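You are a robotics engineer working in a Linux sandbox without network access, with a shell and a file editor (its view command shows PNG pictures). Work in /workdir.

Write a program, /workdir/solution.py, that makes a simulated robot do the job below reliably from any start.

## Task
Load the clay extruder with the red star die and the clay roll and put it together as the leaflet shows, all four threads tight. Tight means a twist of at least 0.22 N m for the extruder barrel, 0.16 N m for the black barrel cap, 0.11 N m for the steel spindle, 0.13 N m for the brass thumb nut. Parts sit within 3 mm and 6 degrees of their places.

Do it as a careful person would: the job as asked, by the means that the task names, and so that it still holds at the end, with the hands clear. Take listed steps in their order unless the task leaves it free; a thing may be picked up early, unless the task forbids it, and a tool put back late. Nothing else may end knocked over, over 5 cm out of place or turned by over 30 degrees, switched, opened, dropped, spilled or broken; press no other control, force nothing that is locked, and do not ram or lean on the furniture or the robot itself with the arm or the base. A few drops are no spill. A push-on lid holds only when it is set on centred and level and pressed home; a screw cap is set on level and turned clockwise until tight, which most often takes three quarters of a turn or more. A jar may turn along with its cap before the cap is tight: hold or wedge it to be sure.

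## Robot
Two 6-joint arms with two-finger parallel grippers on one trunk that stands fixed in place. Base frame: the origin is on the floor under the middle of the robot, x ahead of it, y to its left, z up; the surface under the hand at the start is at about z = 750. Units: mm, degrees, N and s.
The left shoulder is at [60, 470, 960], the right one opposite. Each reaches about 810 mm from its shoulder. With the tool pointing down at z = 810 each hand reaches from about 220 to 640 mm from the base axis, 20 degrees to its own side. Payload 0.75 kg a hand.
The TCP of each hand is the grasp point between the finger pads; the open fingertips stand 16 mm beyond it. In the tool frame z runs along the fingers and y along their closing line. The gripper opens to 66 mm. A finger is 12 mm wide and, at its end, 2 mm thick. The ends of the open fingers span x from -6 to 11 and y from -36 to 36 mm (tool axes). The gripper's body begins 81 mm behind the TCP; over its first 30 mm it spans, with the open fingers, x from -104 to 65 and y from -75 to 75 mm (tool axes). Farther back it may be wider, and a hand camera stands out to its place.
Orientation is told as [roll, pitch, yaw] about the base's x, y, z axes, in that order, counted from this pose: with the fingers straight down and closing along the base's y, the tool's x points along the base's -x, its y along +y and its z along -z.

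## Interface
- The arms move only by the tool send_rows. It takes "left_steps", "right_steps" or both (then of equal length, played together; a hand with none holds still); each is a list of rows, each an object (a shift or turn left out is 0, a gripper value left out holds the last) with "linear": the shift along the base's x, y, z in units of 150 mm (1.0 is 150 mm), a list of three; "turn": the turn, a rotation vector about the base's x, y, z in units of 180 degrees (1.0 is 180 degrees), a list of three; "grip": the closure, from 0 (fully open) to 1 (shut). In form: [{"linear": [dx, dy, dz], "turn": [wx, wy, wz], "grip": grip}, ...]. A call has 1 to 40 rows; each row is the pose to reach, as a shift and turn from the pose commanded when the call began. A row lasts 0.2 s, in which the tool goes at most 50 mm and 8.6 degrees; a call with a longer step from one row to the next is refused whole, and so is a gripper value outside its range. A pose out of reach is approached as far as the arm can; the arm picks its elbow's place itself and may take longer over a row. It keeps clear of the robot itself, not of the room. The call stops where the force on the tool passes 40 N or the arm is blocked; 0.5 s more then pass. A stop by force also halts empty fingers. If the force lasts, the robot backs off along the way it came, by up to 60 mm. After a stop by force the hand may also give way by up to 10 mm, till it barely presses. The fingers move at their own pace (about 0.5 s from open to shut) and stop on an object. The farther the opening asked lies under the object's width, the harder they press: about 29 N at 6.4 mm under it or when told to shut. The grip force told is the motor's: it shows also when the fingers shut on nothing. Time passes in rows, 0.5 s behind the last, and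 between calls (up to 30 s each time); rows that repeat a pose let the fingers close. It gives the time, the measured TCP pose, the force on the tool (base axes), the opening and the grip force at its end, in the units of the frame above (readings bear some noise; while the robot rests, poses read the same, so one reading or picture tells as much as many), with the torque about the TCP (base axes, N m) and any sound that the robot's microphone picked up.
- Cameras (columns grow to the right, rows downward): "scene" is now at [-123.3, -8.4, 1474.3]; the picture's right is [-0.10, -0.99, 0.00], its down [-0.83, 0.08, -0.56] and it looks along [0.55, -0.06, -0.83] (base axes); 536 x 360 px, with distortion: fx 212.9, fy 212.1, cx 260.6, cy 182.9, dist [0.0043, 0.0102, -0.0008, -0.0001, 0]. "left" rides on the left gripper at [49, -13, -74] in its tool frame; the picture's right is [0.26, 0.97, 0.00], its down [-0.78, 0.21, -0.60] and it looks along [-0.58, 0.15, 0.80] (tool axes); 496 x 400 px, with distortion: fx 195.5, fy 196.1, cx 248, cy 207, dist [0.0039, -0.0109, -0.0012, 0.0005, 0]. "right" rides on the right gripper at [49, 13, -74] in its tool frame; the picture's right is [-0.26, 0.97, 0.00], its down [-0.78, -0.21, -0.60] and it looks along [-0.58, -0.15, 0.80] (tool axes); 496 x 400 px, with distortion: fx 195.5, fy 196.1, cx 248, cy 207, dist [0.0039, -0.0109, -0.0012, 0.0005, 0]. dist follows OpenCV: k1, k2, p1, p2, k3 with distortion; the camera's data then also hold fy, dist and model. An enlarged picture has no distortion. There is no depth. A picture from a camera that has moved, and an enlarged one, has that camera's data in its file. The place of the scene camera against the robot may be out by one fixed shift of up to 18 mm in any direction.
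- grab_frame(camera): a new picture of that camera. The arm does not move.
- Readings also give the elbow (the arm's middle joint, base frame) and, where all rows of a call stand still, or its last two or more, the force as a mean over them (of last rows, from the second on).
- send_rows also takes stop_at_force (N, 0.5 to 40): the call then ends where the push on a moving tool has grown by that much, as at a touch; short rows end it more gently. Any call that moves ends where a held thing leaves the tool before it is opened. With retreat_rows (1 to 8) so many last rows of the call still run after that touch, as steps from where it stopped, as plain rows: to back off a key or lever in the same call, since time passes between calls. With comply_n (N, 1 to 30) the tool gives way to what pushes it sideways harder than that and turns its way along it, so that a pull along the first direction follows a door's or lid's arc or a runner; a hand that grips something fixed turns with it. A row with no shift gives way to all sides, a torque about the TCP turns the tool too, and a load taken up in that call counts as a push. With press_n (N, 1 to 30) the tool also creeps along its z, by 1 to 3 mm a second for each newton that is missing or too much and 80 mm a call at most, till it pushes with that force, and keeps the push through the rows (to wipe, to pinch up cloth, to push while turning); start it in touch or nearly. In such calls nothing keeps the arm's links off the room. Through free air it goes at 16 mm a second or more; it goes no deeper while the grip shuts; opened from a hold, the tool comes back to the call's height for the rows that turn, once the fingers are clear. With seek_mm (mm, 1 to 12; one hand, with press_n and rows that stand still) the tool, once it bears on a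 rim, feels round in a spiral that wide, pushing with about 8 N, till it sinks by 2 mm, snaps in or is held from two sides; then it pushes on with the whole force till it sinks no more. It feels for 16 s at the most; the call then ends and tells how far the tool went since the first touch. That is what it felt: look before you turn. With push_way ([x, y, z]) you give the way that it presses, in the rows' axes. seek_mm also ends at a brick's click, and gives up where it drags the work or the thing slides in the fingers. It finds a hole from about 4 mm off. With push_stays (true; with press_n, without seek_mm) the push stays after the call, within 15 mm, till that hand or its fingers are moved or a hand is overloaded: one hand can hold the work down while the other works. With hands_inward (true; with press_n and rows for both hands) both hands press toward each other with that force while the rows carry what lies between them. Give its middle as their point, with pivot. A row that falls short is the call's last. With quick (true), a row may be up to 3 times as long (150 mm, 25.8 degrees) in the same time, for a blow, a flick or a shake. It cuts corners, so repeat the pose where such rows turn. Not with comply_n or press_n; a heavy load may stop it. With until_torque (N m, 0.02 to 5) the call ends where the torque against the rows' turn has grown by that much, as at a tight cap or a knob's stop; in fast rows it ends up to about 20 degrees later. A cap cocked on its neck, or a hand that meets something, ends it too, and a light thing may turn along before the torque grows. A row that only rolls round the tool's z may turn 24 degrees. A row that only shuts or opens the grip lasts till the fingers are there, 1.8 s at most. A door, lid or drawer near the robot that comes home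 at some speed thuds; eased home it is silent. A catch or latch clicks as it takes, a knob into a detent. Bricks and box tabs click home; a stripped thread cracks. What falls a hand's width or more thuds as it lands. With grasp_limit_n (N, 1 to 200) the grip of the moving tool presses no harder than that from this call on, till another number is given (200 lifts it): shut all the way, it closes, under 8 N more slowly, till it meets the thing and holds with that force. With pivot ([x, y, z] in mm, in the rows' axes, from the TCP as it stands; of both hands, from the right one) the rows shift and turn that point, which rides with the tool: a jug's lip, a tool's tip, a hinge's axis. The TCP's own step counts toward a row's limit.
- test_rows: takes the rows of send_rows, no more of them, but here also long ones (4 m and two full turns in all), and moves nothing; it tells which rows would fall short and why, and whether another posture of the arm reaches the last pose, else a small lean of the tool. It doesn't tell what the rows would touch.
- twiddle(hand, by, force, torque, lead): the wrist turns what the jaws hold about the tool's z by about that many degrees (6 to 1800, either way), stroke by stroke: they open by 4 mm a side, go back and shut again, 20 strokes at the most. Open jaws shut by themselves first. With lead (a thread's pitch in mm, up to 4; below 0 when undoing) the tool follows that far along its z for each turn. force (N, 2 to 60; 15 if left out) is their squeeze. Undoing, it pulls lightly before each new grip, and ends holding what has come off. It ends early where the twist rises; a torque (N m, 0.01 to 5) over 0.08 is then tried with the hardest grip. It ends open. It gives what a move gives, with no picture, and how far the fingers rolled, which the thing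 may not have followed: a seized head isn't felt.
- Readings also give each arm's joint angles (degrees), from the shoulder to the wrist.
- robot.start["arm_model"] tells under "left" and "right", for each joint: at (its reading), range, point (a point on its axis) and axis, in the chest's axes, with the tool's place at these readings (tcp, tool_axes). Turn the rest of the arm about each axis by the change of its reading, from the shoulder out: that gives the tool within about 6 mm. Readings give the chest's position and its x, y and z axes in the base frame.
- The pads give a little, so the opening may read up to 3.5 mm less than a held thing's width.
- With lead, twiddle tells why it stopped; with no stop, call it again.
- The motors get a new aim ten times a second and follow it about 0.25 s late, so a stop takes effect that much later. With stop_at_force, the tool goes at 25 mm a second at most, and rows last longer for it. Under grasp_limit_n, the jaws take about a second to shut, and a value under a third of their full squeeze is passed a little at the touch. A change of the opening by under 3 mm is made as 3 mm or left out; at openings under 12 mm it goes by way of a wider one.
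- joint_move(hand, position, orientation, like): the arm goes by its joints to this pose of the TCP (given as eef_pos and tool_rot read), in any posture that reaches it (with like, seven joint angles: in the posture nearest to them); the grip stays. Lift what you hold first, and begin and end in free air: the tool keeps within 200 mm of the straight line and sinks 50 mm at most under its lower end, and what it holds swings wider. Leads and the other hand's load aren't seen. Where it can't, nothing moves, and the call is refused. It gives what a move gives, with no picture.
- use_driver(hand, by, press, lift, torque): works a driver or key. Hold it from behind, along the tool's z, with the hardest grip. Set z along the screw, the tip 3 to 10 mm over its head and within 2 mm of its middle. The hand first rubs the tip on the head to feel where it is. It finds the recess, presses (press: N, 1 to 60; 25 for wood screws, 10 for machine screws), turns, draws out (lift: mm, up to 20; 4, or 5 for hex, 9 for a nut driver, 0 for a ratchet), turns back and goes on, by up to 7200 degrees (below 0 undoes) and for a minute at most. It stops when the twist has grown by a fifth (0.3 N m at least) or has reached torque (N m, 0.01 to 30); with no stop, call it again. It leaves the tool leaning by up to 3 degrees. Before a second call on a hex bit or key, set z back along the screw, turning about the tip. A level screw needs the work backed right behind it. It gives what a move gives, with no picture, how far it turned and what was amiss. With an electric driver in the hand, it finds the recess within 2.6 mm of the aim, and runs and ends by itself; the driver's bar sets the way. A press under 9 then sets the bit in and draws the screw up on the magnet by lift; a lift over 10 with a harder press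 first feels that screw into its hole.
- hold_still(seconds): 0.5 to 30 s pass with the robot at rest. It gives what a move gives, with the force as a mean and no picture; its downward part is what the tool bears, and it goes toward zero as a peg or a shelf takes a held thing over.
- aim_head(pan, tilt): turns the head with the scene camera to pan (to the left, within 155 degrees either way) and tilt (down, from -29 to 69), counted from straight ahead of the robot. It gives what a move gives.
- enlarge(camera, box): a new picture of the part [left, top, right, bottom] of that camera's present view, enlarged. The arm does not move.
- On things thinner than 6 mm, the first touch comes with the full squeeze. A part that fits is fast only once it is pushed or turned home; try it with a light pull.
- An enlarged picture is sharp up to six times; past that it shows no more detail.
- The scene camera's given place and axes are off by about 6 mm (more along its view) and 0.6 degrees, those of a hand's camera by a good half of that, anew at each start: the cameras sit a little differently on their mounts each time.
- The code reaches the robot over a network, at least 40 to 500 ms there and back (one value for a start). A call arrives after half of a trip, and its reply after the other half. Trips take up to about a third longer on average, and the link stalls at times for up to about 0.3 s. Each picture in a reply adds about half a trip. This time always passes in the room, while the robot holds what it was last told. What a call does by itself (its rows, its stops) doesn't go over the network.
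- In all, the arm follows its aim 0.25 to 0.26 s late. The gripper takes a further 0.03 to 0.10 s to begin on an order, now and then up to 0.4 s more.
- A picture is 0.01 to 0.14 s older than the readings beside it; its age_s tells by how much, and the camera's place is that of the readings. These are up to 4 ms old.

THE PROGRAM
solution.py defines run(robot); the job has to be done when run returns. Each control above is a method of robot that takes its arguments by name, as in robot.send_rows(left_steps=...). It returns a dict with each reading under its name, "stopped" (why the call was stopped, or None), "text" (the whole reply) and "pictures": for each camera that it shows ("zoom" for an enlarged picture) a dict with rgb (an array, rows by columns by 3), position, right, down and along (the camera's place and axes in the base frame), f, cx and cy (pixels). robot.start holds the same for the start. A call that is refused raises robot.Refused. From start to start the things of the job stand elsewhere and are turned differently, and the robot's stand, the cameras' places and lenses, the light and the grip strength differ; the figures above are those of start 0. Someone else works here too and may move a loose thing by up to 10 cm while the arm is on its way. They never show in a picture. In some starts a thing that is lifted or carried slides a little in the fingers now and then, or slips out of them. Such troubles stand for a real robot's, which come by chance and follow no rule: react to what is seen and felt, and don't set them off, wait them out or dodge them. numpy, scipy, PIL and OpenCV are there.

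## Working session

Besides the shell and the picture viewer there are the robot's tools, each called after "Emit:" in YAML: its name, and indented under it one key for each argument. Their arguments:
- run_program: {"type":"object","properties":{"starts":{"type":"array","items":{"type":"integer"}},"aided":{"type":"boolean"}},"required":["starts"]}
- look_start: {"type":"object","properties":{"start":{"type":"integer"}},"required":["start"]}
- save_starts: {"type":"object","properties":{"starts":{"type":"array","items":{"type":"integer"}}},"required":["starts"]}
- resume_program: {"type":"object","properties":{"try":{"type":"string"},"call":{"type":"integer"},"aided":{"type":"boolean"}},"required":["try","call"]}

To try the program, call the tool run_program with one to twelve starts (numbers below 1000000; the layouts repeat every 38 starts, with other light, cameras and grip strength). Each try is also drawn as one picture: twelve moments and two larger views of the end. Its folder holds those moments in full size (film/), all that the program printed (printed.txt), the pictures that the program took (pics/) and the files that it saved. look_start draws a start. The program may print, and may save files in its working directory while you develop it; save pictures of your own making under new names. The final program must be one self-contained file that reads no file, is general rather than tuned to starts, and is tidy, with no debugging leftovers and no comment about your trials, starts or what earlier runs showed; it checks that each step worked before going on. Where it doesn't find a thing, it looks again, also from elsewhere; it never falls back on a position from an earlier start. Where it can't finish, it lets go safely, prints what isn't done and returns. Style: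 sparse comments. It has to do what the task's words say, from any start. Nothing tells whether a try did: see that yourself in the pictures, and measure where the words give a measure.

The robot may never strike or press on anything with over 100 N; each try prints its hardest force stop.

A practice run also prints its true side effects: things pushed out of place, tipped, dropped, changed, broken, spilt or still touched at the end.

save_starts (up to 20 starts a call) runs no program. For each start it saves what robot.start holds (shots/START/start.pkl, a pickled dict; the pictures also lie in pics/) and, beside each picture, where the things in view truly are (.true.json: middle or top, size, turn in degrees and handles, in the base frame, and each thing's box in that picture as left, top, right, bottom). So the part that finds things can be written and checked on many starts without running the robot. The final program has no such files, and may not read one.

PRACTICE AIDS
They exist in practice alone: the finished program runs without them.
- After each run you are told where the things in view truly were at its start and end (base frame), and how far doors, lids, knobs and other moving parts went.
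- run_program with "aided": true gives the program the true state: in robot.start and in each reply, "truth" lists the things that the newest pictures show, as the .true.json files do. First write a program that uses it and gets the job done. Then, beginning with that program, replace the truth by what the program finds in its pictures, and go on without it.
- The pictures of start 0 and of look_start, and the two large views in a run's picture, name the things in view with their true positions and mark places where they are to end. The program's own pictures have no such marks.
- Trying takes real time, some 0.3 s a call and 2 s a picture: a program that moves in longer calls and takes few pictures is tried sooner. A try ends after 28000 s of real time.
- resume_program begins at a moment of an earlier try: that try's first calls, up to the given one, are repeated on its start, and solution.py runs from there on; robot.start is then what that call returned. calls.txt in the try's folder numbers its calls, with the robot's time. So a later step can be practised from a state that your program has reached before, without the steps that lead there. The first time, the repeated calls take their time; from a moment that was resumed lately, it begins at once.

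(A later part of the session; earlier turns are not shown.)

```bash
cd /workdir/dev; wc -l src/*; cat src/00_core.py src/10_robot.py
```

```text
   160 src/00_core.py
   313 src/10_robot.py
   184 src/20_board.py
   241 src/30_shapes.py
    85 src/40_parts.py
   156 src/50_room.py
   155 src/60_survey.py
   395 src/70_hands.py
   405 src/80_job.py
  2094 total
"""Loads and assembles the clay extruder. Lengths are in mm, angles in degrees."""
import contextlib
import copy
import itertools

import cv2
import numpy as np
from scipy.ndimage import gaussian_filter1d
from scipy.optimize import least_squares
from scipy.sparse.csgraph import dijkstra
from scipy.spatial import ConvexHull
from scipy.spatial.transform import Rotation

TABLE_Z, BOARD_Z = 750.0, 760.0
BOARD_HALF = np.array([160.0, 400.0])
UP = np.array([0.0, 0.0, 1.0])


class Trouble(Exception):
    """A step did not work."""


def retrying(action, arguments):
    """Calls the action with one argument after the other till it works."""
    for argument in arguments:
        try:
            return action(argument)
        except (Trouble, ValueError, IndexError) as trouble:
            note("TROUBLE", trouble)
            last = trouble
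    raise Trouble(last)


def first(pair):
    return pair[0]


# ---------------------------------------------------------------- geometry

def pose(at=(0, 0, 0), turn=(0, 0, 0)):
    T = np.eye(4)
    T[:3, :3] = cv2.Rodrigues(np.radians(np.array(turn, float)))[0]
    T[:3, 3] = at
    return T


def shift(x=0.0, y=0.0, z=0.0):
    return pose((x, y, z))


def spin(axis, angle):
    """Turn about the x (0), y (1) or z (2) axis; the angle may be an array."""
    a = np.radians(angle)
    T = np.zeros(np.shape(a) + (4, 4))
    i, j = (axis + 1) % 3, (axis + 2) % 3
    T[..., 3, 3] = T[..., axis, axis] = 1
    T[..., i, i] = T[..., j, j] = np.cos(a)
    T[..., j, i] = np.sin(a)
    T[..., i, j] = -np.sin(a)
    return T


def inv(T):
    return np.linalg.inv(T)


def carry(T, points):
    return np.asarray(points, float) @ T[:3, :3].T + T[:3, 3]


def turn_between(A, B):
    return Rotation.from_matrix(B[:3, :3] @ A[:3, :3].T).as_rotvec(degrees=True)


def nudged(T, by=(0, 0, 0), turn=(0, 0, 0), about=None):
    """T turned about a point (its own origin by default) and shifted, in base axes."""
    about = T[:3, 3] if about is None else np.asarray(about, float)
    return pose(about + by, turn) @ pose(-about) @ T


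def norm(v):
    return np.linalg.norm(v, axis=-1)


def unit(v):
    return v / np.maximum(norm(v), 1e-9)[..., None]


def wrap(angle, period=360.0):
    return (angle + period / 2) % period - period / 2


def angle_between(a, b):
    return np.degrees(np.arccos(np.clip(np.sum(unit(a) * unit(b), -1), -1, 1)))


def turn_onto(a, b):
    return unit(np.cross(a, b)) * angle_between(a, b)


def heading(v):
    return np.degrees(np.arctan2(v[1], v[0]))


# ---------------------------------------------------------------- arm kinematics

TOOL_DOWN = spin(1, 180.0)
UPPER, CRANK, FOREARM, HAND = 300.0, 60.0, 300.0, 199.6
JOINT_LOW = np.array([-175.0, -104, 2, -175, -105, -175])
JOINT_HIGH = np.array([175.0, 70, 178, 175, 126, 175])


def shoulder(side):
    return np.array([60.0, 470.0 * side, 960.0])


def links(side, q):
    """Frames at the shoulder, elbow, wrist and TCP."""
    q = np.moveaxis(np.asarray(q, float), -1, 0)
    upper = pose(shoulder(side)) @ spin(2, -side * q[0]) @ spin(1, q[1])
    elbow = upper @ shift(CRANK, 0, UPPER) @ spin(1, q[2])
    wrist = elbow @ shift(z=FOREARM) @ spin(2, -side * q[3]) @ spin(1, q[4])
    return upper, elbow, wrist, wrist @ spin(2, -side * q[5]) @ shift(z=HAND)


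def forward(side, q):
    return links(side, q)[3]


def inverse(side, T):
    """Both wrist postures for each pose, shape (..., 2, 6); NaN where out of reach."""
    d = T[..., :3, 3] - HAND * T[..., :3, 2] - shoulder(side)
    upper, crank = np.hypot(CRANK, UPPER), np.degrees(np.arctan2(CRANK, UPPER))
    cos = (norm(d) ** 2 - upper ** 2 - FOREARM ** 2) / (2 * upper * FOREARM)
    bend = np.arccos(np.clip(cos, -1, 1))
    swing = np.degrees(np.arctan2(d[..., 1], d[..., 0]))
    lean = np.degrees(np.arctan2(norm(d[..., :2]), d[..., 2])
                      - np.arctan2(FOREARM * np.sin(bend), upper + FOREARM * np.cos(bend)))
    bend = np.degrees(bend)
    M = spin(1, -lean - bend) @ spin(2, -swing) @ T
    roll = np.degrees(np.arctan2(M[..., 1, 2], M[..., 0, 2]))
    pitch = np.degrees(np.arccos(np.clip(M[..., 2, 2], -1, 1)))
    twist = np.degrees(np.arctan2(M[..., 2, 1], -M[..., 2, 0]))
    q = np.stack([np.stack([-side * swing, lean - crank, bend + crank, wrap(-side * roll + flip),
                            sign * pitch, wrap(-side * twist + flip)], -1)
                  for sign, flip in ((1, 0), (-1, 180))], -2)
    return np.where((np.abs(cos) <= 1)[..., None, None], q, np.nan)


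def nearest_posture(side, T, near):
    both = near + wrap(inverse(side, T) - near)
    return both[np.argmin(np.abs(both - near).sum(-1))]


def droop(side, q):
    """How far the joints give under the arm's own weight."""
    _, elbow, wrist, tool = links(side, q)
    out = unit((wrist[:3, 3] - shoulder(side)) * [1, 1, 0])
    e, w, t = ((T[:3, 3] - shoulder(side)) @ out for T in (elbow, wrist, tool @ shift(z=-120)))
    return np.array([0, 1.33 * (e + t) + 0.7 * w, 0.66 * (w - e) + 1.25 * (t - e), 0, 0, 0]) / 1000


# ---------------------------------------------------------------- robot

class Link:
    """Passes calls to the robot and keeps the newest readings."""

    def __init__(self, robot):
        self.robot = robot
        self.state = dict(robot.start)

    def call(self, name, **arguments):
        try:
            reply = getattr(self.robot, name)(**arguments)
        except self.robot.Refused as refusal:
            raise Trouble(f"{name} was refused: {refusal}") from refusal
        self.state.update(reply)
        return reply

    def shoot(self, camera, box=None):
        if box is None:
            return self.call("grab_frame", camera=camera)["pictures"][camera]
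        return self.call("enlarge", camera=camera, box=[int(v) for v in box])["pictures"]["zoom"]


class View:
    """A picture with its lens and its place."""

    def __init__(self, shot):
        self.rgb = np.ascontiguousarray(shot["rgb"][..., :3])
        self.size = np.array(self.rgb.shape[1::-1])
        self.focal = np.array([shot["f"], shot.get("fy", shot["f"])], float)
        self.centre = np.array([shot["cx"], shot["cy"]], float)
        self.dist = shot.get("dist")
        u, _, v = np.linalg.svd(np.stack([shot["right"], shot["down"], shot["along"]], 1))
        self.told = pose(shot["position"])
        self.told[:3, :3] = u @ v
        self.pose = self.told

    @property
    def eye(self):
        return self.pose[:3, 3]

    def project(self, points):
        d = (np.asarray(points, float) - self.eye) @ self.pose[:3, :3]
        xy = d[..., :2] / np.maximum(d[..., 2:], 1e-3)
        if self.dist is not None:
            k1, k2, p1, p2, k3 = self.dist
            x, y = np.moveaxis(np.clip(xy, -3, 3), -1, 0)
            r = x * x + y * y
            gain = r * (k1 + r * (k2 + r * k3))
            bent = np.stack([x * gain + 2 * p1 * x * y + p2 * (r + 2 * x * x),
                             y * gain + 2 * p2 * x * y + p1 * (r + 2 * y * y)], -1)
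            xy = xy + bent * (r < 4)[..., None]
        return xy * self.focal + self.centre

    def ray(self, uv):
        """The way that a pixel looks, leaving distortion aside."""
        return self.pose[:3, :3] @ np.r_[(uv - self.centre) / self.focal, 1]

    def margin(self, uv):
        return np.minimum(uv, self.size - 1 - uv).min(-1)

    def sample(self, uv, image=None):
        grid = np.clip(uv, -9, 9999).astype(np.float32)
        image = self.rgb if image is None else image
        return cv2.remap(image, grid[..., 0], grid[..., 1], cv2.INTER_LINEAR, borderMode=cv2.BORDER_REPLICATE)


class Camera:
    """Wide and enlarged pictures of one camera."""

    def __init__(self, link, name):
        self.link, self.name = link, name
        self.lens = View(link.robot.start["pictures"][name])

    def wide(self):
        self.lens = View(self.link.shoot(self.name))
        self.lens.pose = self.camera_now()
        return copy.copy(self.lens)

    def close_up(self, points, most=6.0):
        """An enlarged picture that takes in these points, or None if they are out of view."""
        self.lens.pose = self.camera_now()
        uv, size = self.lens.project(points), self.lens.size
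        low, high = np.clip(uv.min(0), 0, size), np.clip(uv.max(0), 0, size)
        if (high - low).min() < 2:
            return None
        half = size / 2 * np.clip(((high - low) / size).max(), 1 / most, 0.8)
        middle = np.clip((low + high) / 2, half, size - half)
        view = View(self.link.shoot(self.name, np.r_[middle - half, middle + half]))
        view.pose = self.camera_now()
        return view


class Head(Camera):
    def __init__(self, link):
        super().__init__(link, "scene")
        self.correction = np.eye(4)

    def camera_now(self):
        return self.correction @ self.lens.told


class Arm(Camera):
    """One arm with its camera. Poses and joint angles are true ones: the readings plus fitted errors."""

    LEAST_STEP = np.array([0.04, 0.06, 0.08, 0.03, 0.03, 0.1])
    FRICTION = np.array([0.25, 0.27, 0.17, 0.08, 0.08, 0.15])
    ERROR_SPREAD = np.array([2, 1, 1, 4, 4, 4, 0.4, 0.4, 0.4, 4, 4, 4, 12, 12, 5, 0.8])
    OPEN = 66.0

    def __init__(self, link, name):
        super().__init__(link, name)
        self.side = 1 if name == "left" else -1
        self.mount = inv(self.told_pose()) @ self.lens.told
        self.errors = np.zeros(16)
        self.sightings = []
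        self.slack, self.bias = np.zeros(6), np.zeros(6)
        self.aim = self.told_pose()
        self.held = None
        self.home = inverse(self.side, shift(300, 470 * self.side, 1040) @ TOOL_DOWN)[0]
        self.trail = [self.home]

    def reading(self, what):
        return np.array(self.link.state[f"{self.name}_{what}"], float)

    def told_pose(self):
        T = pose(self.reading("eef_pos"))
        T[:3, :3] = Rotation.from_euler("xyz", self.reading("tool_rot"), degrees=True).as_matrix()
        return T @ TOOL_DOWN

    def told_joints(self):
        near = np.delete(self.reading("joint angles"), 2)
        q = nearest_posture(self.side, self.told_pose(), near)
        return near if np.isnan(q).any() else q

    @property
    def joints(self):
        return self.told_joints() + self.errors[:6]

    @property
    def tool(self):
        return self.tool_at(self.joints)

    @property
    def width(self):
        return float(self.reading("gripper_width"))

    @property
    def parked(self):
        return np.abs(self.joints - self.home).max() < 8

    @property
    def carried(self):
        """The pose of what the hand holds."""
        return self.tool @ inv(self.held.tool)

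    def load(self):
        """Points of what the hand holds, in the tool frame."""
        if self.held is None:
            return None
        shape = self.held.kind.shape
        return carry(inv(self.held.tool), np.r_[shape.corners, shape.edges[::4, :3]])

    def base(self, errors=None):
        errors = self.errors if errors is None else errors
        return nudged(np.eye(4), errors[12:15], (0, 0, errors[15]), about=shoulder(self.side))

    def tool_at(self, q):
        return self.base() @ forward(self.side, q)

    def postures(self, T):
        return inverse(self.side, inv(self.base()) @ T)

    def posture_near(self, T, near):
        return nearest_posture(self.side, inv(self.base()) @ T, near)

    def camera_at(self, told_joints, errors):
        tool = self.base(errors) @ forward(self.side, told_joints + errors[:6])
        return tool @ nudged(self.mount, errors[9:12], errors[6:9])

    def camera_now(self):
        return self.camera_at(self.told_joints(), self.errors)

    def learn(self, seen, weight):
        """Fits joint offsets, camera mount and base shift to the places where the camera found itself."""
        self.sightings.append((self.told_joints(), seen, weight))
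        joints, places, weights = (np.array(column) for column in zip(*self.sightings))

        def misfit(errors):
            T = self.camera_at(joints, errors)
            turn = Rotation.from_matrix(places[:, :3, :3] @ T[:, :3, :3].transpose(0, 2, 1))
            gap = np.c_[turn.as_rotvec(degrees=True), places[:, :3, 3] - T[:, :3, 3]]
            return np.r_[np.einsum("nij,nj->ni", weights, gap).ravel(), errors / self.ERROR_SPREAD]

        self.errors = least_squares(misfit, self.errors, loss="soft_l1", f_scale=2.0).x

    def command(self, told, slack):
        """The joint commands under which the arm rests there, each joint led by its friction."""
        sag = droop(self.side, told)
        return told - sag + (self.FRICTION + 0.37 * np.abs(sag)) * slack + self.bias

    def strain(self):
        """How far each joint's command lies beyond the one that would just hold it where it is."""
        told = self.told_joints()
        return np.nan_to_num(nearest_posture(self.side, self.aim, told) - self.command(told, self.slack))

    def follow(self, path, **options):
        """Plays joint waypoints; a plain number among them is an opening for the fingers."""
        at, slack, last = self.told_joints(), np.zeros(6), self.aim
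        rows = []
        for q in path:
            if np.isscalar(q):
                rows += [(last, {"grip": float(np.clip(1 - q / self.OPEN, 0, 1))})] * 2
                continue
            q = q - self.errors[:6]
            moves = np.abs(q - at) > self.LEAST_STEP
            slack, at = np.where(moves, np.sign(q - at), slack), np.where(moves, q, at)
            T = forward(self.side, self.command(at, slack))
            gap, turn = T[:3, 3] - last[:3, 3], turn_between(last, T)
            count = int(max(norm(gap) / 45, norm(turn) / 8.4)) + 1
            rows += [(nudged(last, gap * k / count, turn * k / count), {}) for k in range(1, count + 1)]
            last, self.slack = T, slack
        for batch in np.array_split(np.arange(len(rows)), (len(rows) + 39) // 40):
            origin, self.aim = self.aim, rows[batch[-1]][0]
            steps = [{"linear": list((T[:3, 3] - origin[:3, 3]) / 150), "turn": list(turn_between(origin, T) / 180), **grip}
                     for T, grip in (rows[k] for k in batch)]
            self.check(self.link.call("send_rows", **{f"{self.name}_steps": steps}, **options))

    def check(self, reply):
        if reply["stopped"]:
            self.aim, self.slack = forward(self.side, self.command(self.told_joints(), 0)), np.zeros(6)
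            raise Trouble(f"the {self.name} arm: {reply['stopped']}")

    def relax(self):
        """Stops pushing on whatever the hand touches."""
        self.follow([self.joints] * 2)

    def line_path(self, T, q, step, about=None):
        """Joint waypoints that carry a point of the tool straight to where pose T puts it."""
        here = self.tool_at(q)
        about = np.zeros(3) if about is None else about
        start = carry(here, about)
        gap, turn = carry(T, about) - start, turn_between(here, T)
        count = int(np.ceil(max(norm(gap) / step, norm(turn) / 5, 1)))
        path = []
        for part in np.arange(1, count + 1) / count:
            q = self.posture_near(nudged(here, gap * part, turn * part, start), q)
            if np.isnan(q).any():
                raise Trouble(f"the {self.name} arm cannot reach that far")
            path.append(q)
        return path

    def line(self, T, step=20.0):
        self.follow(self.line_path(T, self.joints, step))

    def settle(self, T, within, tip=(0, 0, 0), upright=0.2):
        """Brings a point of the tool to its place by as few joints as will do; the height counts less."""
        scale = np.diag([1, 1, upright])
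        for _ in range(5):
            q = self.joints

            def gap(joints):
                now = self.tool_at(joints)
                return np.r_[scale @ (carry(T, tip) - carry(now, tip)), 0.7 * turn_between(now, T)]

            left = gap(q)
            if norm(left) < within:
                break
            J = np.array([left - gap(q + 0.1 * d) for d in np.eye(6)]).T / 0.1
            for free in ([3, 4, 5], [0, 3, 4, 5], [0, 2, 3, 4, 5], [0, 1, 2, 3, 4, 5]):
                A = J[:, free]
                step = np.zeros(6)
                step[free] = np.linalg.solve(A.T @ A + 0.01 * np.eye(len(free)), A.T @ left)
                if norm(left - J @ step) < 0.7 * within:
                    break
            count = int(np.ceil(max(norm(left[:3]) / 15, norm(left[3:]) / 3)))
            path = [q + step * k / count for k in range(1, count + 1)]
            self.follow(path + path[-1:])
            note("   settle", left[:3], step, self.joints - q, self.bias)
            self.bias = np.clip(self.bias + 0.3 * self.strain() * np.abs(self.slack), -0.8, 0.8)
        return norm(scale @ (carry(T, tip) - carry(self.tool, tip)))

    def swing(self, q, halvings=4):
        """Goes to a posture by the joints, in pieces if need be."""
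        start, told = self.told_joints(), q - self.errors[:6]
        where = forward(self.side, np.linspace(start, told, 13))[:, :3, 3]
        bulge = norm(where - np.linspace(where[0], where[-1], 13)).max()
        if not halvings or (bulge < 170 and where[:, 2].min() > where[[0, -1], 2].min() - 35):
            slack = np.where(np.abs(told - start) > 0.5, np.sign(told - start), 0)
            self.bias *= 0.7
            T = forward(self.side, self.command(told, slack)) @ TOOL_DOWN
            try:
                reply = self.link.call(
                    "joint_move", hand=self.name, position=list(T[:3, 3]), like=list(np.insert(told, 2, 0.0)),
                    orientation=list(Rotation.from_matrix(T[:3, :3]).as_euler("xyz", degrees=True)))
            except Trouble:
                if not halvings:
                    raise
            else:
                self.slack, self.aim = slack, T @ TOOL_DOWN
                return self.check(reply)
        between = (self.joints + q) / 2
        between[4] = np.copysign(max(abs(between[4]), 8), between[4])
        self.swing(between, halvings - 1)
        self.swing(q, halvings - 1)

    def grip(self, width, **options):
        self.follow([width], **options)

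    def rest(self, seconds=0.5):
        return self.link.call("hold_still", seconds=seconds)
```

```bash
cd /workdir/dev; cat src/20_board.py src/30_shapes.py src/40_parts.py
```

```text
# ---------------------------------------------------------------- the board as a map

def tones(rgb):
    """Log brightness of green, and the log ratios red/green and green/blue."""
    log = np.log(rgb.astype(np.float32) + 8)
    return log[..., 1], log[..., 0] - log[..., 1], log[..., 1] - log[..., 2]


def woody(rgb):
    light, red, yellow = tones(cv2.GaussianBlur(rgb, (0, 0), 0.8))
    return ((light > 3.8) & (red > 0.07) & (red < 0.5) & (yellow > 0.12) & (yellow < 0.75)
            & (red < 1.1 * yellow + 0.05) & (red > 0.3 * yellow))


def erode(mask, size):
    return cv2.erode(mask.astype(np.uint8), np.ones((size, size), np.uint8)) > 0


def masked_blur(image, mask, sigma):
    mask = mask.astype(np.float32)
    return cv2.GaussianBlur(image * mask, (0, 0), sigma) / np.maximum(cv2.GaussianBlur(mask, (0, 0), sigma), 1e-3)


def grain(image, mask, sigma):
    """Band-passed texture of even contrast."""
    band = masked_blur(image, mask, sigma) - masked_blur(image, mask, 3 * sigma)
    weight = cv2.blur(mask.astype(np.float32), (31, 31))
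    power = cv2.blur(band * band * mask, (31, 31)) / np.maximum(weight, 1e-3)
    return band / (np.sqrt(np.maximum(power, 0)) + 0.003)


def plane_grid(half, step, z):
    x, y = np.meshgrid(np.arange(-half[0], half[0] + 1e-6, step), np.arange(-half[1], half[1] + 1e-6, step),
                       indexing="ij")
    return np.stack([x, y, np.full_like(x, z)], -1)


class Board:
    """Finds the board, fixes the scene camera by its edges and keeps a top view of its grain."""

    CELL = 1.25

    def __init__(self, head):
        self.frame = self.find(head.wide())
        self.tiles = self.tiles_of(head)
        self.fit_edges(head)
        local = plane_grid(BOARD_HALF + 50, self.CELL, 0.0)
        self.grid = carry(self.frame, local)
        self.top = np.zeros(local.shape, np.uint8)
        best = np.zeros(local.shape[:2])
        for tile in self.tiles:
            uv = tile.project(self.grid)
            better = tile.margin(uv) > best
            self.top[better], best[better] = tile.sample(uv)[better], tile.margin(uv)[better]
        self.bare = erode(woody(self.top) & (np.abs(local[..., :2]) < BOARD_HALF).all(-1), 3)

    def colour(self, view):
        seen = view.sample(view.project(self.grid[::4, ::4]))
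        wood = woody(seen) & self.bare[::4, ::4]
        return np.median(seen[wood] if wood.sum() > 50 else self.top[self.bare], 0)

    def tiles_of(self, camera, wide=False):
        """Enlarged pictures of the board, or of the table round it too."""
        corners = block_corners(-130, 130, -143, 143, 0, 0)
        spots = itertools.product((-95, 95, 285)[:2 + wide], (-330, -110, 110, 330, -550, 550)[:4 + 2 * wide])
        tiles = [camera.close_up(carry(self.frame, corners + [x, y, 0])) for x, y in spots]
        return [tile for tile in tiles if tile is not None]

    @staticmethod
    def find(view):
        best = (0.0, None)
        for yaw in np.arange(-20, 20.1, 1.0):
            frame = pose((480, 0, BOARD_Z), (0, 0, yaw))
            grid = carry(frame, plane_grid((380, 720), 4.0, 0.0))
            uv = view.project(grid)
            wood = (woody(view.sample(uv)) & (view.margin(uv) > 0)).astype(np.float32)
            inner, outer = (cv2.blur(wood, size, borderType=cv2.BORDER_CONSTANT) for size in ((201, 81), (211, 91)))
            score = 2 * inner - outer * 211 * 91 / (201 * 81)
            if score.max() > best[0]:
                best = (score.max(), pose(grid[np.unravel_index(score.argmax(), score.shape)], (0, 0, yaw)))
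        if best[0] < 0.45:
            raise Trouble("the board is not to be seen")
        return best[1]

    def fit_edges(self, head):
        along = np.linspace(-0.97, 0.97, 100)
        local, outward = [], []
        for axis, sign in itertools.product((0, 1), (-1, 1)):
            normal = sign * np.eye(3)[axis]
            local += [normal * BOARD_HALF[axis] + np.eye(3)[1 - axis] * BOARD_HALF[1 - axis] * t for t in along]
            outward += [normal] * len(along)
        points, outward = carry(self.frame, local), np.array(outward) @ self.frame[:3, :3].T
        for reach in (25.0, 6.0, 2.0):
            offsets = np.arange(-reach - 2, reach + 2, 0.2)
            found = []
            for tile in self.tiles:
                uv = tile.project(points[:, None] + outward[:, None] * offsets[:, None])
                seen = (tile.margin(uv) > 2).all(1)
                if seen.any():
                    rgb = tile.sample(uv[seen], tile.rgb.astype(np.float32))
                    fall = -gaussian_filter1d(rgb[..., 0] - 0.5 * rgb[..., 2], 2.5, axis=1, order=1)
                    offset = offsets[fall[:, 6:-6].argmax(1) + 6]
                    found.append(np.c_[points[seen] + outward[seen] * offset[:, None], points[seen], outward[seen]])
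            found = np.concatenate(found)
            eye = self.tiles[0].eye

            def misfit(x):
                rays = (found[:, :3] - eye) @ pose(turn=x[:3])[:3, :3].T
                hits = eye + x[3:] + rays * (BOARD_Z - eye[2] - x[5]) / rays[:, 2:]
                return np.r_[np.sum((hits - found[:, 3:6]) * found[:, 6:], 1), x * 0.002]

            fit = least_squares(misfit, np.zeros(6), loss="cauchy", f_scale=reach / 10)
            head.correction = nudged(head.correction, fit.x[3:], fit.x[:3], about=eye)
            for tile in self.tiles:
                tile.pose = head.camera_now()
        if np.median(np.abs(fit.fun)) > 0.6:
            raise Trouble("the board's edges do not fit")

    def ground_steps(self, field, points, mask, eye, cell):
        """How the field's values at the ground points change as the camera turns and shifts."""
        slope = np.stack([g[mask] / cell for g in np.gradient(field)], 1) @ self.frame[:2, :2].T
        rays = points[mask] - eye
        slope = np.c_[slope, -np.sum(slope * rays[:, :2], 1) / rays[:, 2]]
        return np.c_[np.cross(rays, slope) * np.pi / 180, slope]

    def pull_by_colour(self, view):
        points = self.grid[::3, ::3]
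        wanted = tones(cv2.GaussianBlur(self.top, (0, 0), 1.5)[::3, ::3])[1:]
        lit = erode(cv2.GaussianBlur(view.rgb, (0, 0), 1).max(2) > 75, 5).astype(np.uint8)
        for sigma in (8, 8, 6, 6, 4, 4, 3, 3, 2, 2, 2):
            uv = view.project(points)
            mask = (view.margin(uv) > 2) & (view.sample(uv, lit) > 0)
            mask &= norm(points - view.eye) < 3 * (view.eye[2] - BOARD_Z)
            if mask.sum() < 300:
                return
            J, r = [], []
            for seen, known in zip(tones(view.sample(uv))[1:], wanted):
                seen, known = masked_blur(seen, mask, sigma), masked_blur(known, mask, sigma)
                J.append(self.ground_steps((seen + known) / 2, points, mask, view.eye, 3 * self.CELL))
                r.append((seen - known)[mask] - np.median((seen - known)[mask]))
            J, r = np.concatenate(J), np.concatenate(r)
            weighted = J / (1 + (r / 0.06) ** 2)[:, None]
            H = weighted.T @ J
            H += np.diag([0, 0, 0, 1, 1, 1]) * 0.3 * np.trace(H[3:, 3:]) + 1e-9 * np.eye(6)
            x = np.linalg.solve(H, weighted.T @ r)
            view.pose = nudged(view.pose, x[3:], x[:3])

    def locate(self, view, rough):
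        """Where a hand camera is, by the board's grain: (pose, weight matrix), or None."""
        guess = view.pose
        if rough:
            self.pull_by_colour(view)
        light = np.log(view.rgb.astype(np.float32).sum(2) + 10)
        known_light = np.log(self.top.astype(np.float32).sum(2) + 10)
        wood = erode(woody(view.rgb), 5).astype(np.uint8)
        near = norm(self.grid - view.eye) < min(450, 3.5 * (view.eye[2] - BOARD_Z))
        match, H = 0.0, None
        if near.sum() > 4000:
            rows, columns = (slice(index.min(), index.max() + 1) for index in np.nonzero(near))
            points = self.grid[rows, columns]
            for sigma, rounds in ((2.2, 7 if rough else 3), (1.1, 6)):
                uv = view.project(points)
                mask = (view.margin(uv) > 3) & (view.sample(uv, wood) > 0) & (self.bare & near)[rows, columns]
                core = erode(mask, 5)
                if core.sum() < 3000:
                    match = 0.0
                    break
                known = grain(known_light[rows, columns], mask, sigma)
                for _ in range(rounds):
                    seen = grain(view.sample(view.project(points), light), mask, sigma)
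                    J = self.ground_steps((seen + known) / 2, points, core, view.eye, self.CELL)
                    r = (seen - known)[core]
                    weighted = J / (1 + (r / 0.6) ** 2)[:, None]
                    H = weighted.T @ J + 1e-6 * np.eye(6)
                    x = 1.5 * np.linalg.solve(H, weighted.T @ r)
                    view.pose = nudged(view.pose, x[3:], x[:3])
                match = np.corrcoef(seen[core], known[core])[0, 1]
        found, view.pose = view.pose, guess
        if not match > 0.6:
            return None
        spread = 12 * np.linalg.inv(H) + np.diag([0.04, 0.04, 0.04, 0.15, 0.15, 0.15]) ** 2
        return found, np.linalg.cholesky(np.linalg.inv(spread)).T


# ---------------------------------------------------------------- shapes and their edges in pictures

def circle(radius, z, count=None, x=0.0):
    count = count or int(np.clip(radius * 2.4, 16, 48))
    a = np.linspace(0, 2 * np.pi, count, endpoint=False)
    step = 2 * np.pi * radius / count
    return np.c_[x + radius * np.cos(a), radius * np.sin(a), np.full(count, z), -step * np.sin(a), step * np.cos(a), 0 * a]


def segment(a, b, step=3.0):
    a, b = np.array(a, float), np.array(b, float)
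    count = int(np.clip(norm(b - a) / step, 4, 20))
    return np.c_[a + np.outer((np.arange(count) + 0.5) / count, b - a), np.tile((b - a) / count, (count, 1))]


def rectangle(x0, x1, y0, y1, z):
    corners = [(x0, y0, z), (x1, y0, z), (x1, y1, z), (x0, y1, z)]
    return np.concatenate([segment(corners[k - 1], corners[k]) for k in range(4)])


class Solid:
    """A union of convex pieces, each given by its corner points."""

    def __init__(self, pieces):
        self.pieces = [np.array(piece, float) for piece in pieces]
        planes = [np.unique(ConvexHull(piece).equations.round(5), axis=0) for piece in self.pieces]
        self.starts = np.cumsum([0] + [len(p) for p in planes[:-1]])
        self.planes = np.concatenate(planes)
        self.corners = np.concatenate(self.pieces)
        self.middle = (self.corners.min(0) + self.corners.max(0)) / 2
        self.radius = norm(self.corners - self.middle).max()

    def gap(self, points):
        """A lower bound of each point's distance; negative inside."""
        heights = points @ self.planes[:, :3].T + self.planes[:, 3]
        return np.maximum.reduceat(heights, self.starts, axis=-1).min(-1)

    def hides(self, points, eye, grow=-0.15):
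        near, far = (p @ self.planes[:, :3].T + self.planes[:, 3] - grow for p in (points, eye))
        cut = near / np.where(near == far, 1e-9, near - far)
        enter = np.maximum.reduceat(np.where(near > 0, np.where(far > 0, 2, cut), 0), self.starts, axis=-1)
        leave = np.minimum.reduceat(np.where(far > 0, cut, 1), self.starts, axis=-1)
        return (enter < leave).any(-1)


def drum_corners(radius, low, high, x=0.0):
    return np.r_[circle(radius, low, 20, x), circle(radius, high, 20, x)][:, :3]


def block_corners(*limits):
    return np.array(list(itertools.product(limits[:2], limits[2:4], limits[4:])), float)


class Shape(Solid):
    """Drums (radius, low, high, x) and blocks (x0, x1, y0, y1, z0, z1), with further edges drawn on them."""

    def __init__(self, drums=(), blocks=(), marks=(), rounding=0.0, rims=True):
        self.drums = [tuple(drum) + (0.0,) * (4 - len(drum)) for drum in drums]
        super().__init__([drum_corners(*drum) for drum in self.drums] + [block_corners(*b) for b in blocks])
        lines = [(edges, 0 * UP, 0 * UP) for edges in marks]
        for radius, low, high, x in self.drums if rims else ():
            for z, face in ((low, -UP), (high, UP)):
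                lines.append((circle(radius, z, x=x), circle(radius, 0)[:, :3] / radius, face))
        for limits in np.reshape(blocks, (-1, 3, 2)) if rims else ():
            for axis, i, j in itertools.product(range(3), (0, 1), (0, 1)):
                along, one, other = np.roll(np.eye(3), -axis, 0)
                corner = one * limits[:, i] + other * limits[:, j]
                ends = [corner + along * limits[:, k] for k in (0, 1)]
                lines.append((segment(*ends), one * (2 * i - 1), other * (2 * j - 1)))
        self.edges = np.concatenate([edges for edges, _, _ in lines])
        self.faces = np.concatenate([np.stack(np.broadcast_arrays(edges[:, :3], a, b)[1:], 1) for edges, a, b in lines])
        beyond = self.edges[:, None, :3] + 0.5 * self.faces - 0.4 * self.faces[:, ::-1]
        self.faces *= rounding * (self.gap(beyond) > 0).all(1)[:, None, None]
        self.skin = self.spread_points(0.8)

    def spread_points(self, inset, step=4.0):
        """Points just under the surface."""
        low, high = self.corners.min(0), self.corners.max(0)
        step = max(step, self.radius / 11)
        axes = [np.linspace(a + inset, b - inset, int((b - a) / step) + 2) for a, b in zip(low, high)]
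        points = np.stack(np.meshgrid(*axes), -1).reshape(-1, 3)
        gap = self.gap(points)
        return points[(gap < -inset / 2) & (gap > -step)]

    def outline(self, eye):
        """The edge points that can be seen from there, with their directions."""
        facing = np.einsum("nij,nj->ni", self.faces, eye - self.edges[:, :3])
        shares = unit(np.where((facing > 0).all(1, keepdims=True), 1.0, np.abs(facing[:, ::-1])))
        edges, insets = [self.edges], [np.einsum("ni,nij->nj", shares - 1, self.faces)]
        for radius, low, high, x in self.drums:
            d = eye[:2] - [x, 0]
            if norm(d) > radius + 1:
                for a in np.arctan2(d[1], d[0]) + np.array([-1, 1]) * np.arccos(radius / norm(d)):
                    foot = [x + radius * np.cos(a), radius * np.sin(a)]
                    edges.append(segment(foot + [low], foot + [high]))
                    insets.append(0 * edges[-1][:, :3])
        edges, insets = np.concatenate(edges), np.concatenate(insets)
        return np.c_[edges[:, :3] + insets, edges[:, 3:]][~self.hides(edges[:, :3], eye)]


def detail(whole, shape):
    """A piece of a larger solid, to be fitted by itself."""
    shape.hides = whole.hides
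    return shape


def tapered_square(*levels):
    """Corners and edges of a post with these (half width, height)."""
    rings = [[(x * half, y * half, z) for x, y in ((1, 1), (-1, 1), (-1, -1), (1, -1))] for half, z in levels]
    edges = [segment(ring[k - 1], ring[k], 1.2) for ring in rings for k in range(4)]
    edges += [segment(a, b, 1.0) for low, high in zip(rings, rings[1:]) for a, b in zip(low, high)]
    return np.reshape(rings, (-1, 3)), edges


def in_sight(view, points, screens):
    """Which points are in the picture and not behind one of the screens, each a solid and its pose."""
    free = (view.margin(view.project(points)) > 3) & ((points - view.eye) @ view.pose[:3, 2] > 5)
    for solid, T in screens:
        if free.any():
            back = inv(T)
            free[free] = ~solid.hides(carry(back, points[free]), carry(back, view.eye), grow=0.8)
    return free


def drawn(shape, T, view, screens=()):
    """Visible edge points in the shape's frame, their pixels, the edges' normals there and their shares of the whole."""
    edges = shape.outline(carry(inv(T), view.eye))
    edges = edges[in_sight(view, carry(T, edges[:, :3]), screens)]
    uv = view.project(carry(T, edges[:, :3]))
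    along = view.project(carry(T, edges[:, :3] + 0.02 * edges[:, 3:])) - uv
    return edges[:, :3], uv, unit(along)[:, ::-1] * [1, -1], norm(along) / max(norm(along).sum(), 1e-9)


def pixels_per_mm(view, points):
    return view.focal[0] / np.maximum((points - view.eye) @ view.pose[:3, 2], 10)


def shading(view):
    """Brightness and colour channels in which a step of 1 is a clear edge."""
    if not hasattr(view, "shading"):
        log = np.log(cv2.GaussianBlur(view.rgb.astype(np.float32), (0, 0), 0.7) + 25)
        view.shading = np.dstack([5 * log.mean(2), 9 * (log[..., 0] - log[..., 1]), 7 * (log[..., 1] - log[..., 2])])
    return view.shading


def nearest_edges(view, uv, normals, reach, length):
    """Offset along each normal to the likeliest edge, and that edge's strength between 0 and 1."""
    offsets = np.arange(-np.ceil(reach) - 5, np.ceil(reach) + 5.1, 0.5)
    line = uv[:, None] + normals[:, None] * offsets[:, None]
    aside = length * normals[:, None, ::-1] * [1, -1]
    halves = [sum(view.sample(line + k * way * aside, shading(view)) for k in (0.35, 1)) / 2 for way in (1, -1)]
    sharp, soft = (gaussian_filter1d(halves, s, axis=2, order=1, mode="nearest") for s in (1.4, 7.0))
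    step = 9 * np.sqrt(np.maximum((sharp - 0.7 * soft).prod(0).sum(-1), 0))
    middle, before, after = step[:, 1:-1], step[:, :-2], step[:, 2:]
    strength = middle / (middle + 0.5) * ((middle >= before) & (middle >= after)) * (np.abs(offsets[1:-1]) <= reach)
    best = (strength * np.exp(-0.7 * (offsets[1:-1] / reach) ** 2)).argmax(1)
    b, m, a, s = (v[np.arange(len(uv)), best] for v in (before, middle, after, strength))
    return offsets[1:-1][best] + 0.25 * np.clip((b - a) / np.minimum(b - 2 * m + a, -1e-6), -1, 1), s


def fit_shape(shape, T, view, screens, spread, reaches, axes=np.eye(3)):
    """Fits a pose to edges; spread holds the prior's turns and shifts along the axes.

    Gives the share of the visible edges that the picture bears out, also in the worst direction, and the pose."""
    prior, basis = T, np.kron(np.eye(2), axes)
    H = basis / np.square(spread) @ basis.T
    for reach in reaches:
        points, uv, normals, shares = drawn(shape, T, view, screens)
        if len(points) < 8:
            return 0.0, T
        scales = pixels_per_mm(view, carry(T, points))
        scale = min(np.median(scales), 6.0)
        zoom, pixels = np.maximum(scales / scale, 0.8), max(reach * scale, 1.5)
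        offset, strength = nearest_edges(view, uv, normals * zoom[:, None], pixels, np.clip(scale, 1.2, 4))
        target, noise = np.sum(uv * normals, 1) + offset * zoom, pixels * zoom / 3
        for _ in range(4):
            centre, world = carry(T, shape.middle), carry(T, points)
            uv = view.project(world)
            slope = np.stack([np.sum((view.project(world + 0.1 * d) - uv) * normals, 1) for d in np.eye(3)], 1) * 10
            J, r = np.c_[np.cross(world - centre, slope) * np.pi / 180, slope], target - np.sum(uv * normals, 1)
            weighted = J * (strength / (1 + (r / noise) ** 2) ** 2 / (2 * noise) ** 2)[:, None]
            back = np.r_[turn_between(T, prior), carry(prior, shape.middle) - centre]
            x = np.linalg.solve(H + weighted.T @ J, H @ back + weighted.T @ r)
            T = nudged(T, x[3:], x[:3], centre)
    hits = np.clip(2.6 * strength - 0.35, 0, 1) * (np.abs(r) < 2.6 * noise)
    borne, every, few = (normals.T * hits * shares) @ normals, (normals.T * shares) @ normals, np.eye(2) / len(hits)
    worst = np.linalg.eigvals(np.linalg.solve(every + few, borne + hits @ shares * few)).real.min()
    return (hits @ shares + worst) / 2, T


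def pooled(field, stride, pad):
    size = (stride + 1) | 1
    field = cv2.GaussianBlur(cv2.dilate(field, np.ones((size, size), np.uint8)), (0, 0), 0.4 * stride)
    return np.pad(field[::stride, ::stride], pad)


def edge_fields(view):
    """Edge strength in eight directions."""
    if not hasattr(view, "fields"):
        sharp = 0.6 * (shading(view) - 0.7 * cv2.GaussianBlur(shading(view), (0, 0), 3.5))
        gx, gy = cv2.Sobel(sharp, -1, 1, 0), cv2.Sobel(sharp, -1, 0, 1)
        xx, xy, yy = ((a * b).sum(2) for a, b in ((gx, gx), (gx, gy), (gy, gy)))
        step, angle = np.sqrt(xx + yy), np.arctan2(2 * xy, xx - yy)
        strength = step ** 2 / (step ** 2 + 0.16) * (step > 0.75 * cv2.dilate(step, np.ones((5, 5), np.uint8)))
        view.fields = [(strength * np.maximum(np.cos(angle - k * np.pi / 4), 0) ** 3).astype(np.float32)
                       for k in range(8)]
    return view.fields


def search(shape, poses, view, screens, span, step, paint=None, across=UP):
    """Slides each pose's outline over the picture. Gives (score, pose moved square to `across`), best first."""
    scale = pixels_per_mm(view, carry(poses[0], shape.middle))
    stride = max(int(round(step * scale)), 1)
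    cells = int(span * scale / stride) + 1
    fields = [pooled(field, stride, cells + 1) for field in edge_fields(view)]
    fields = [field - 0.7 * cv2.blur(field, (13, 13)) for field in fields]
    if paint is not None:
        fields.append(np.pad(cv2.blur(paint, (stride, stride))[::stride, ::stride], cells + 1))
    windows = np.lib.stride_tricks.sliding_window_view(np.array(fields), (2 * cells + 1,) * 2, axis=(1, 2))

    def around(layers, uv):
        column, row = np.round(uv / stride).astype(int).T + 1
        return windows[layers, row, column]

    found = []
    for T in poses:
        _, uv, normals, shares = drawn(shape, T, view, screens)
        if len(uv) < 12:
            continue
        ways = np.round(np.arctan2(normals[:, 1], normals[:, 0]) * 8 / np.pi).astype(int) % 8
        score = np.tensordot(shares, around(ways, uv), 1)
        if paint is not None:
            skin = carry(T, shape.skin[::len(shape.skin) // 90 + 1])
            score = score + 0.4 * around(8, np.clip(view.project(skin), 0, view.size - 1)).mean(0)
        moved = (np.array(np.unravel_index(score.argmax(), score.shape))[::-1] - cells) * stride
        middle = carry(T, shape.middle)
        ray = view.ray(view.project(middle) + moved)
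        found.append((score.max(), pose(view.eye + ray * ((middle - view.eye) @ across) / (ray @ across) - middle) @ T))
    return sorted(found, key=lambda pair: -pair[0])


# ---------------------------------------------------------------- the parts, each with z up as assembled

class Grip:
    """The fingers close along the part's y, on its point (x, 0, height), and their tips reach beyond that point."""

    def __init__(self, width, height, reach, pitch, x=0.0, cost=0.0):
        self.width, self.pitch, self.cost = width, pitch, cost
        self.opening = min(Arm.OPEN, width + 16)
        self.kind = None
        self.tool = (shift(x, 0, height) @ spin(1, pitch) @ TOOL_DOWN
                     @ shift(-2.5 * abs(np.sin(np.radians(pitch))), 0, reach - FINGER_TIP))

    def measured(self, tool, place):
        """This grip as it has come out."""
        grip = copy.copy(self)
        grip.tool = inv(place) @ tool
        return grip

    def fits(self, width):
        return abs(width - self.width + 1.2) < 2.8


class Kind:
    def __init__(self, name, shape, colour, rests, grips=(), period=0, squeeze=200.0):
        self.name, self.shape, self.colour, self.grips = name, shape, colour, grips
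        self.period, self.squeeze = period, squeeze
        self.rests = [self.resting(tilt) for tilt in rests]
        self.turns = spin(2, np.arange(0, 360, period or 15))
        for grip in grips:
            grip.kind = self

    def resting(self, tilt):
        T = spin(1, tilt) @ pose(-self.shape.middle)
        return shift(z=-carry(T, self.shape.corners)[:, 2].min()) @ T


def grips(width, height, reach, pitches, cost=0.0, x=0.0, best=0):
    """A fan of grips; leaning ones sit higher, so that the fingertips stay level."""
    return [Grip(width, height + 3 * abs(np.sin(np.radians(2 * pitch))), reach, pitch, x,
                 cost + abs(abs(pitch) - best) / 30) for pitch in pitches]


FINGER_TIP = 16.0
FROM_ABOVE = (0, -15, 15, -28, 28, -40, -52)
LEANING = (-28, -40, -52)
ACROSS = (-90, 90, -75, 75, -60, 60, -105, 105, -120, 120)
SLANTING = (-45, 45, -135, 135)
FROM_BELOW = (180, 160, -160, 135, -135)

STOP_BLOCK = (-34, 34, 40.5, 46, 12, 19.5)
STAND = Kind("stand", Shape(
    [(20, 62, 74), (7, 12, 52, 49), (7, 12, 52, -49)],
    [(-79.6, 79.6, -60, 60, 0, 12), (-59.7, 59.7, -28, 28, 52, 62), (28, 34, -40.5, 40.5, 12, 17),
     (-34, -28, -40.5, 40.5, 12, 17), STOP_BLOCK],
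    [circle(11.7, 74), circle(10.2, 72.5)], 2), "green", [0], period=180)
DIE = Kind("red star die", Shape([(18.6, 8, 18), (9.6, 0, 8)]), "red", [0, 180, 90, 42],
           grips(37, 12.5, 5, FROM_ABOVE) + grips(37, 13, 7, ACROSS + FROM_BELOW, 2, best=90))
BARREL = Kind("barrel", Shape([(26, 0, 26), (18, 26, 92)], marks=[circle(20.9, 0), circle(14.7, 92)]), "grey",
              [97, 0, 180], grips(36, 50, 10, ACROSS, best=80) + grips(36, 72, 10, ACROSS, 0.7, best=80)
              + grips(36, 78, 10, FROM_ABOVE, 0.5) + grips(36, 66, 5, SLANTING + (-90, 90), 3, best=90))
CLAY = Kind("clay roll", Shape([(13.9, 2, 54), (12, 0, 56)], marks=[circle(12, 0), circle(12, 56)], rims=False),
            "clay", [0, 90], grips(28, 48, 6, FROM_ABOVE) + grips(28, 38, 8, ACROSS, 1, best=75), squeeze=4.0)
PISTON = Kind("piston", Shape([(14.5, 0, 12), (7, 12, 24)]), "brass", [0, 90, 112, 180],
              grips(14, 18.5, 5, FROM_ABOVE) + grips(29, 7, 7, ACROSS + FROM_BELOW, 2, best=90))
CAP = Kind("barrel cap", Shape([(23.9, 0, 33), (10.9, 33, 40)], marks=[circle(6.8, 40), circle(18.8, 0)], rounding=0.8), "black",
           [0, 90, 180], grips(48, 22, 9, FROM_ABOVE) + grips(48, 18, 10, ACROSS + FROM_BELOW, 2, best=90))
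SPINDLE = Kind("spindle", Shape([(4.5, 0, 37), (14.9, 37, 49), (5.6, 49, 59), (2.9, 59, 72)]), "grey", [90, -90],
               grips(30, 43, 8, ACROSS + SLANTING, best=75) + grips(9, 27, 4, (-90, 90, -65, 65), 4, best=90))
HANDLE = Kind("handle bar", Shape([], [(-55, 55, -11, 11, 0, 12.3)], [rectangle(-5.4, 5.4, -5.4, 5.4, 12.3)], 1.2),
              "orange", [0], [grip for pitches, cost, x in (
                  ((0, -15, 15, 28, 34), 0, 0), ((-28,), 1, 0), ((28, 34), 1.5, -18), ((34,), 3, -32), ((-40,), 4, -18),
                  ((-40, -52), 6, -32), ((-52,), 9, -42)) for grip in grips(22, 7, 5, pitches, cost, x)], 180)
NUT = Kind("thumb nut", Shape([(13.2, 0, 13)], marks=[circle(3.2, 13), circle(3.2, 0)]), "brass", [0, 90],
           grips(27, 7.5, 5, FROM_ABOVE) + grips(27, 6.5, 7, ACROSS, 2, best=90))
SLIDE = Kind("catch slide", Shape([], [(-55.2, 55.2, -27, 27, 0, 16.3)], [rectangle(-51.2, 51.2, -23, 23, 16)], 2.4),
             "white", [0], grips(54, 10.5, 5, LEANING, x=-46) + grips(54, 9, 5, FROM_ABOVE), 180)
BLUE_DIE = Kind("blue die", DIE.shape, "blue", [0])
YELLOW_DIE = Kind("yellow die", DIE.shape, "yellow", [0])
STOP = detail(STAND.shape, Shape(blocks=[STOP_BLOCK], rounding=1.5))
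SQUARE_CORNERS, SQUARE_EDGES = tapered_square((4.9, 49), (4.9, 58), (3.1, 60.6))
SQUARE = detail(Solid([SQUARE_CORNERS, drum_corners(2.9, 59, 72)]), Shape([], [(-5, 5, -5, 5, 49, 61)], SQUARE_EDGES, rims=False))
LOOKALIKES = {PISTON: NUT, NUT: PISTON}
LOOSE = (SLIDE, HANDLE, BLUE_DIE, YELLOW_DIE, DIE, CLAY, CAP, BARREL, NUT, PISTON, SPINDLE)
```

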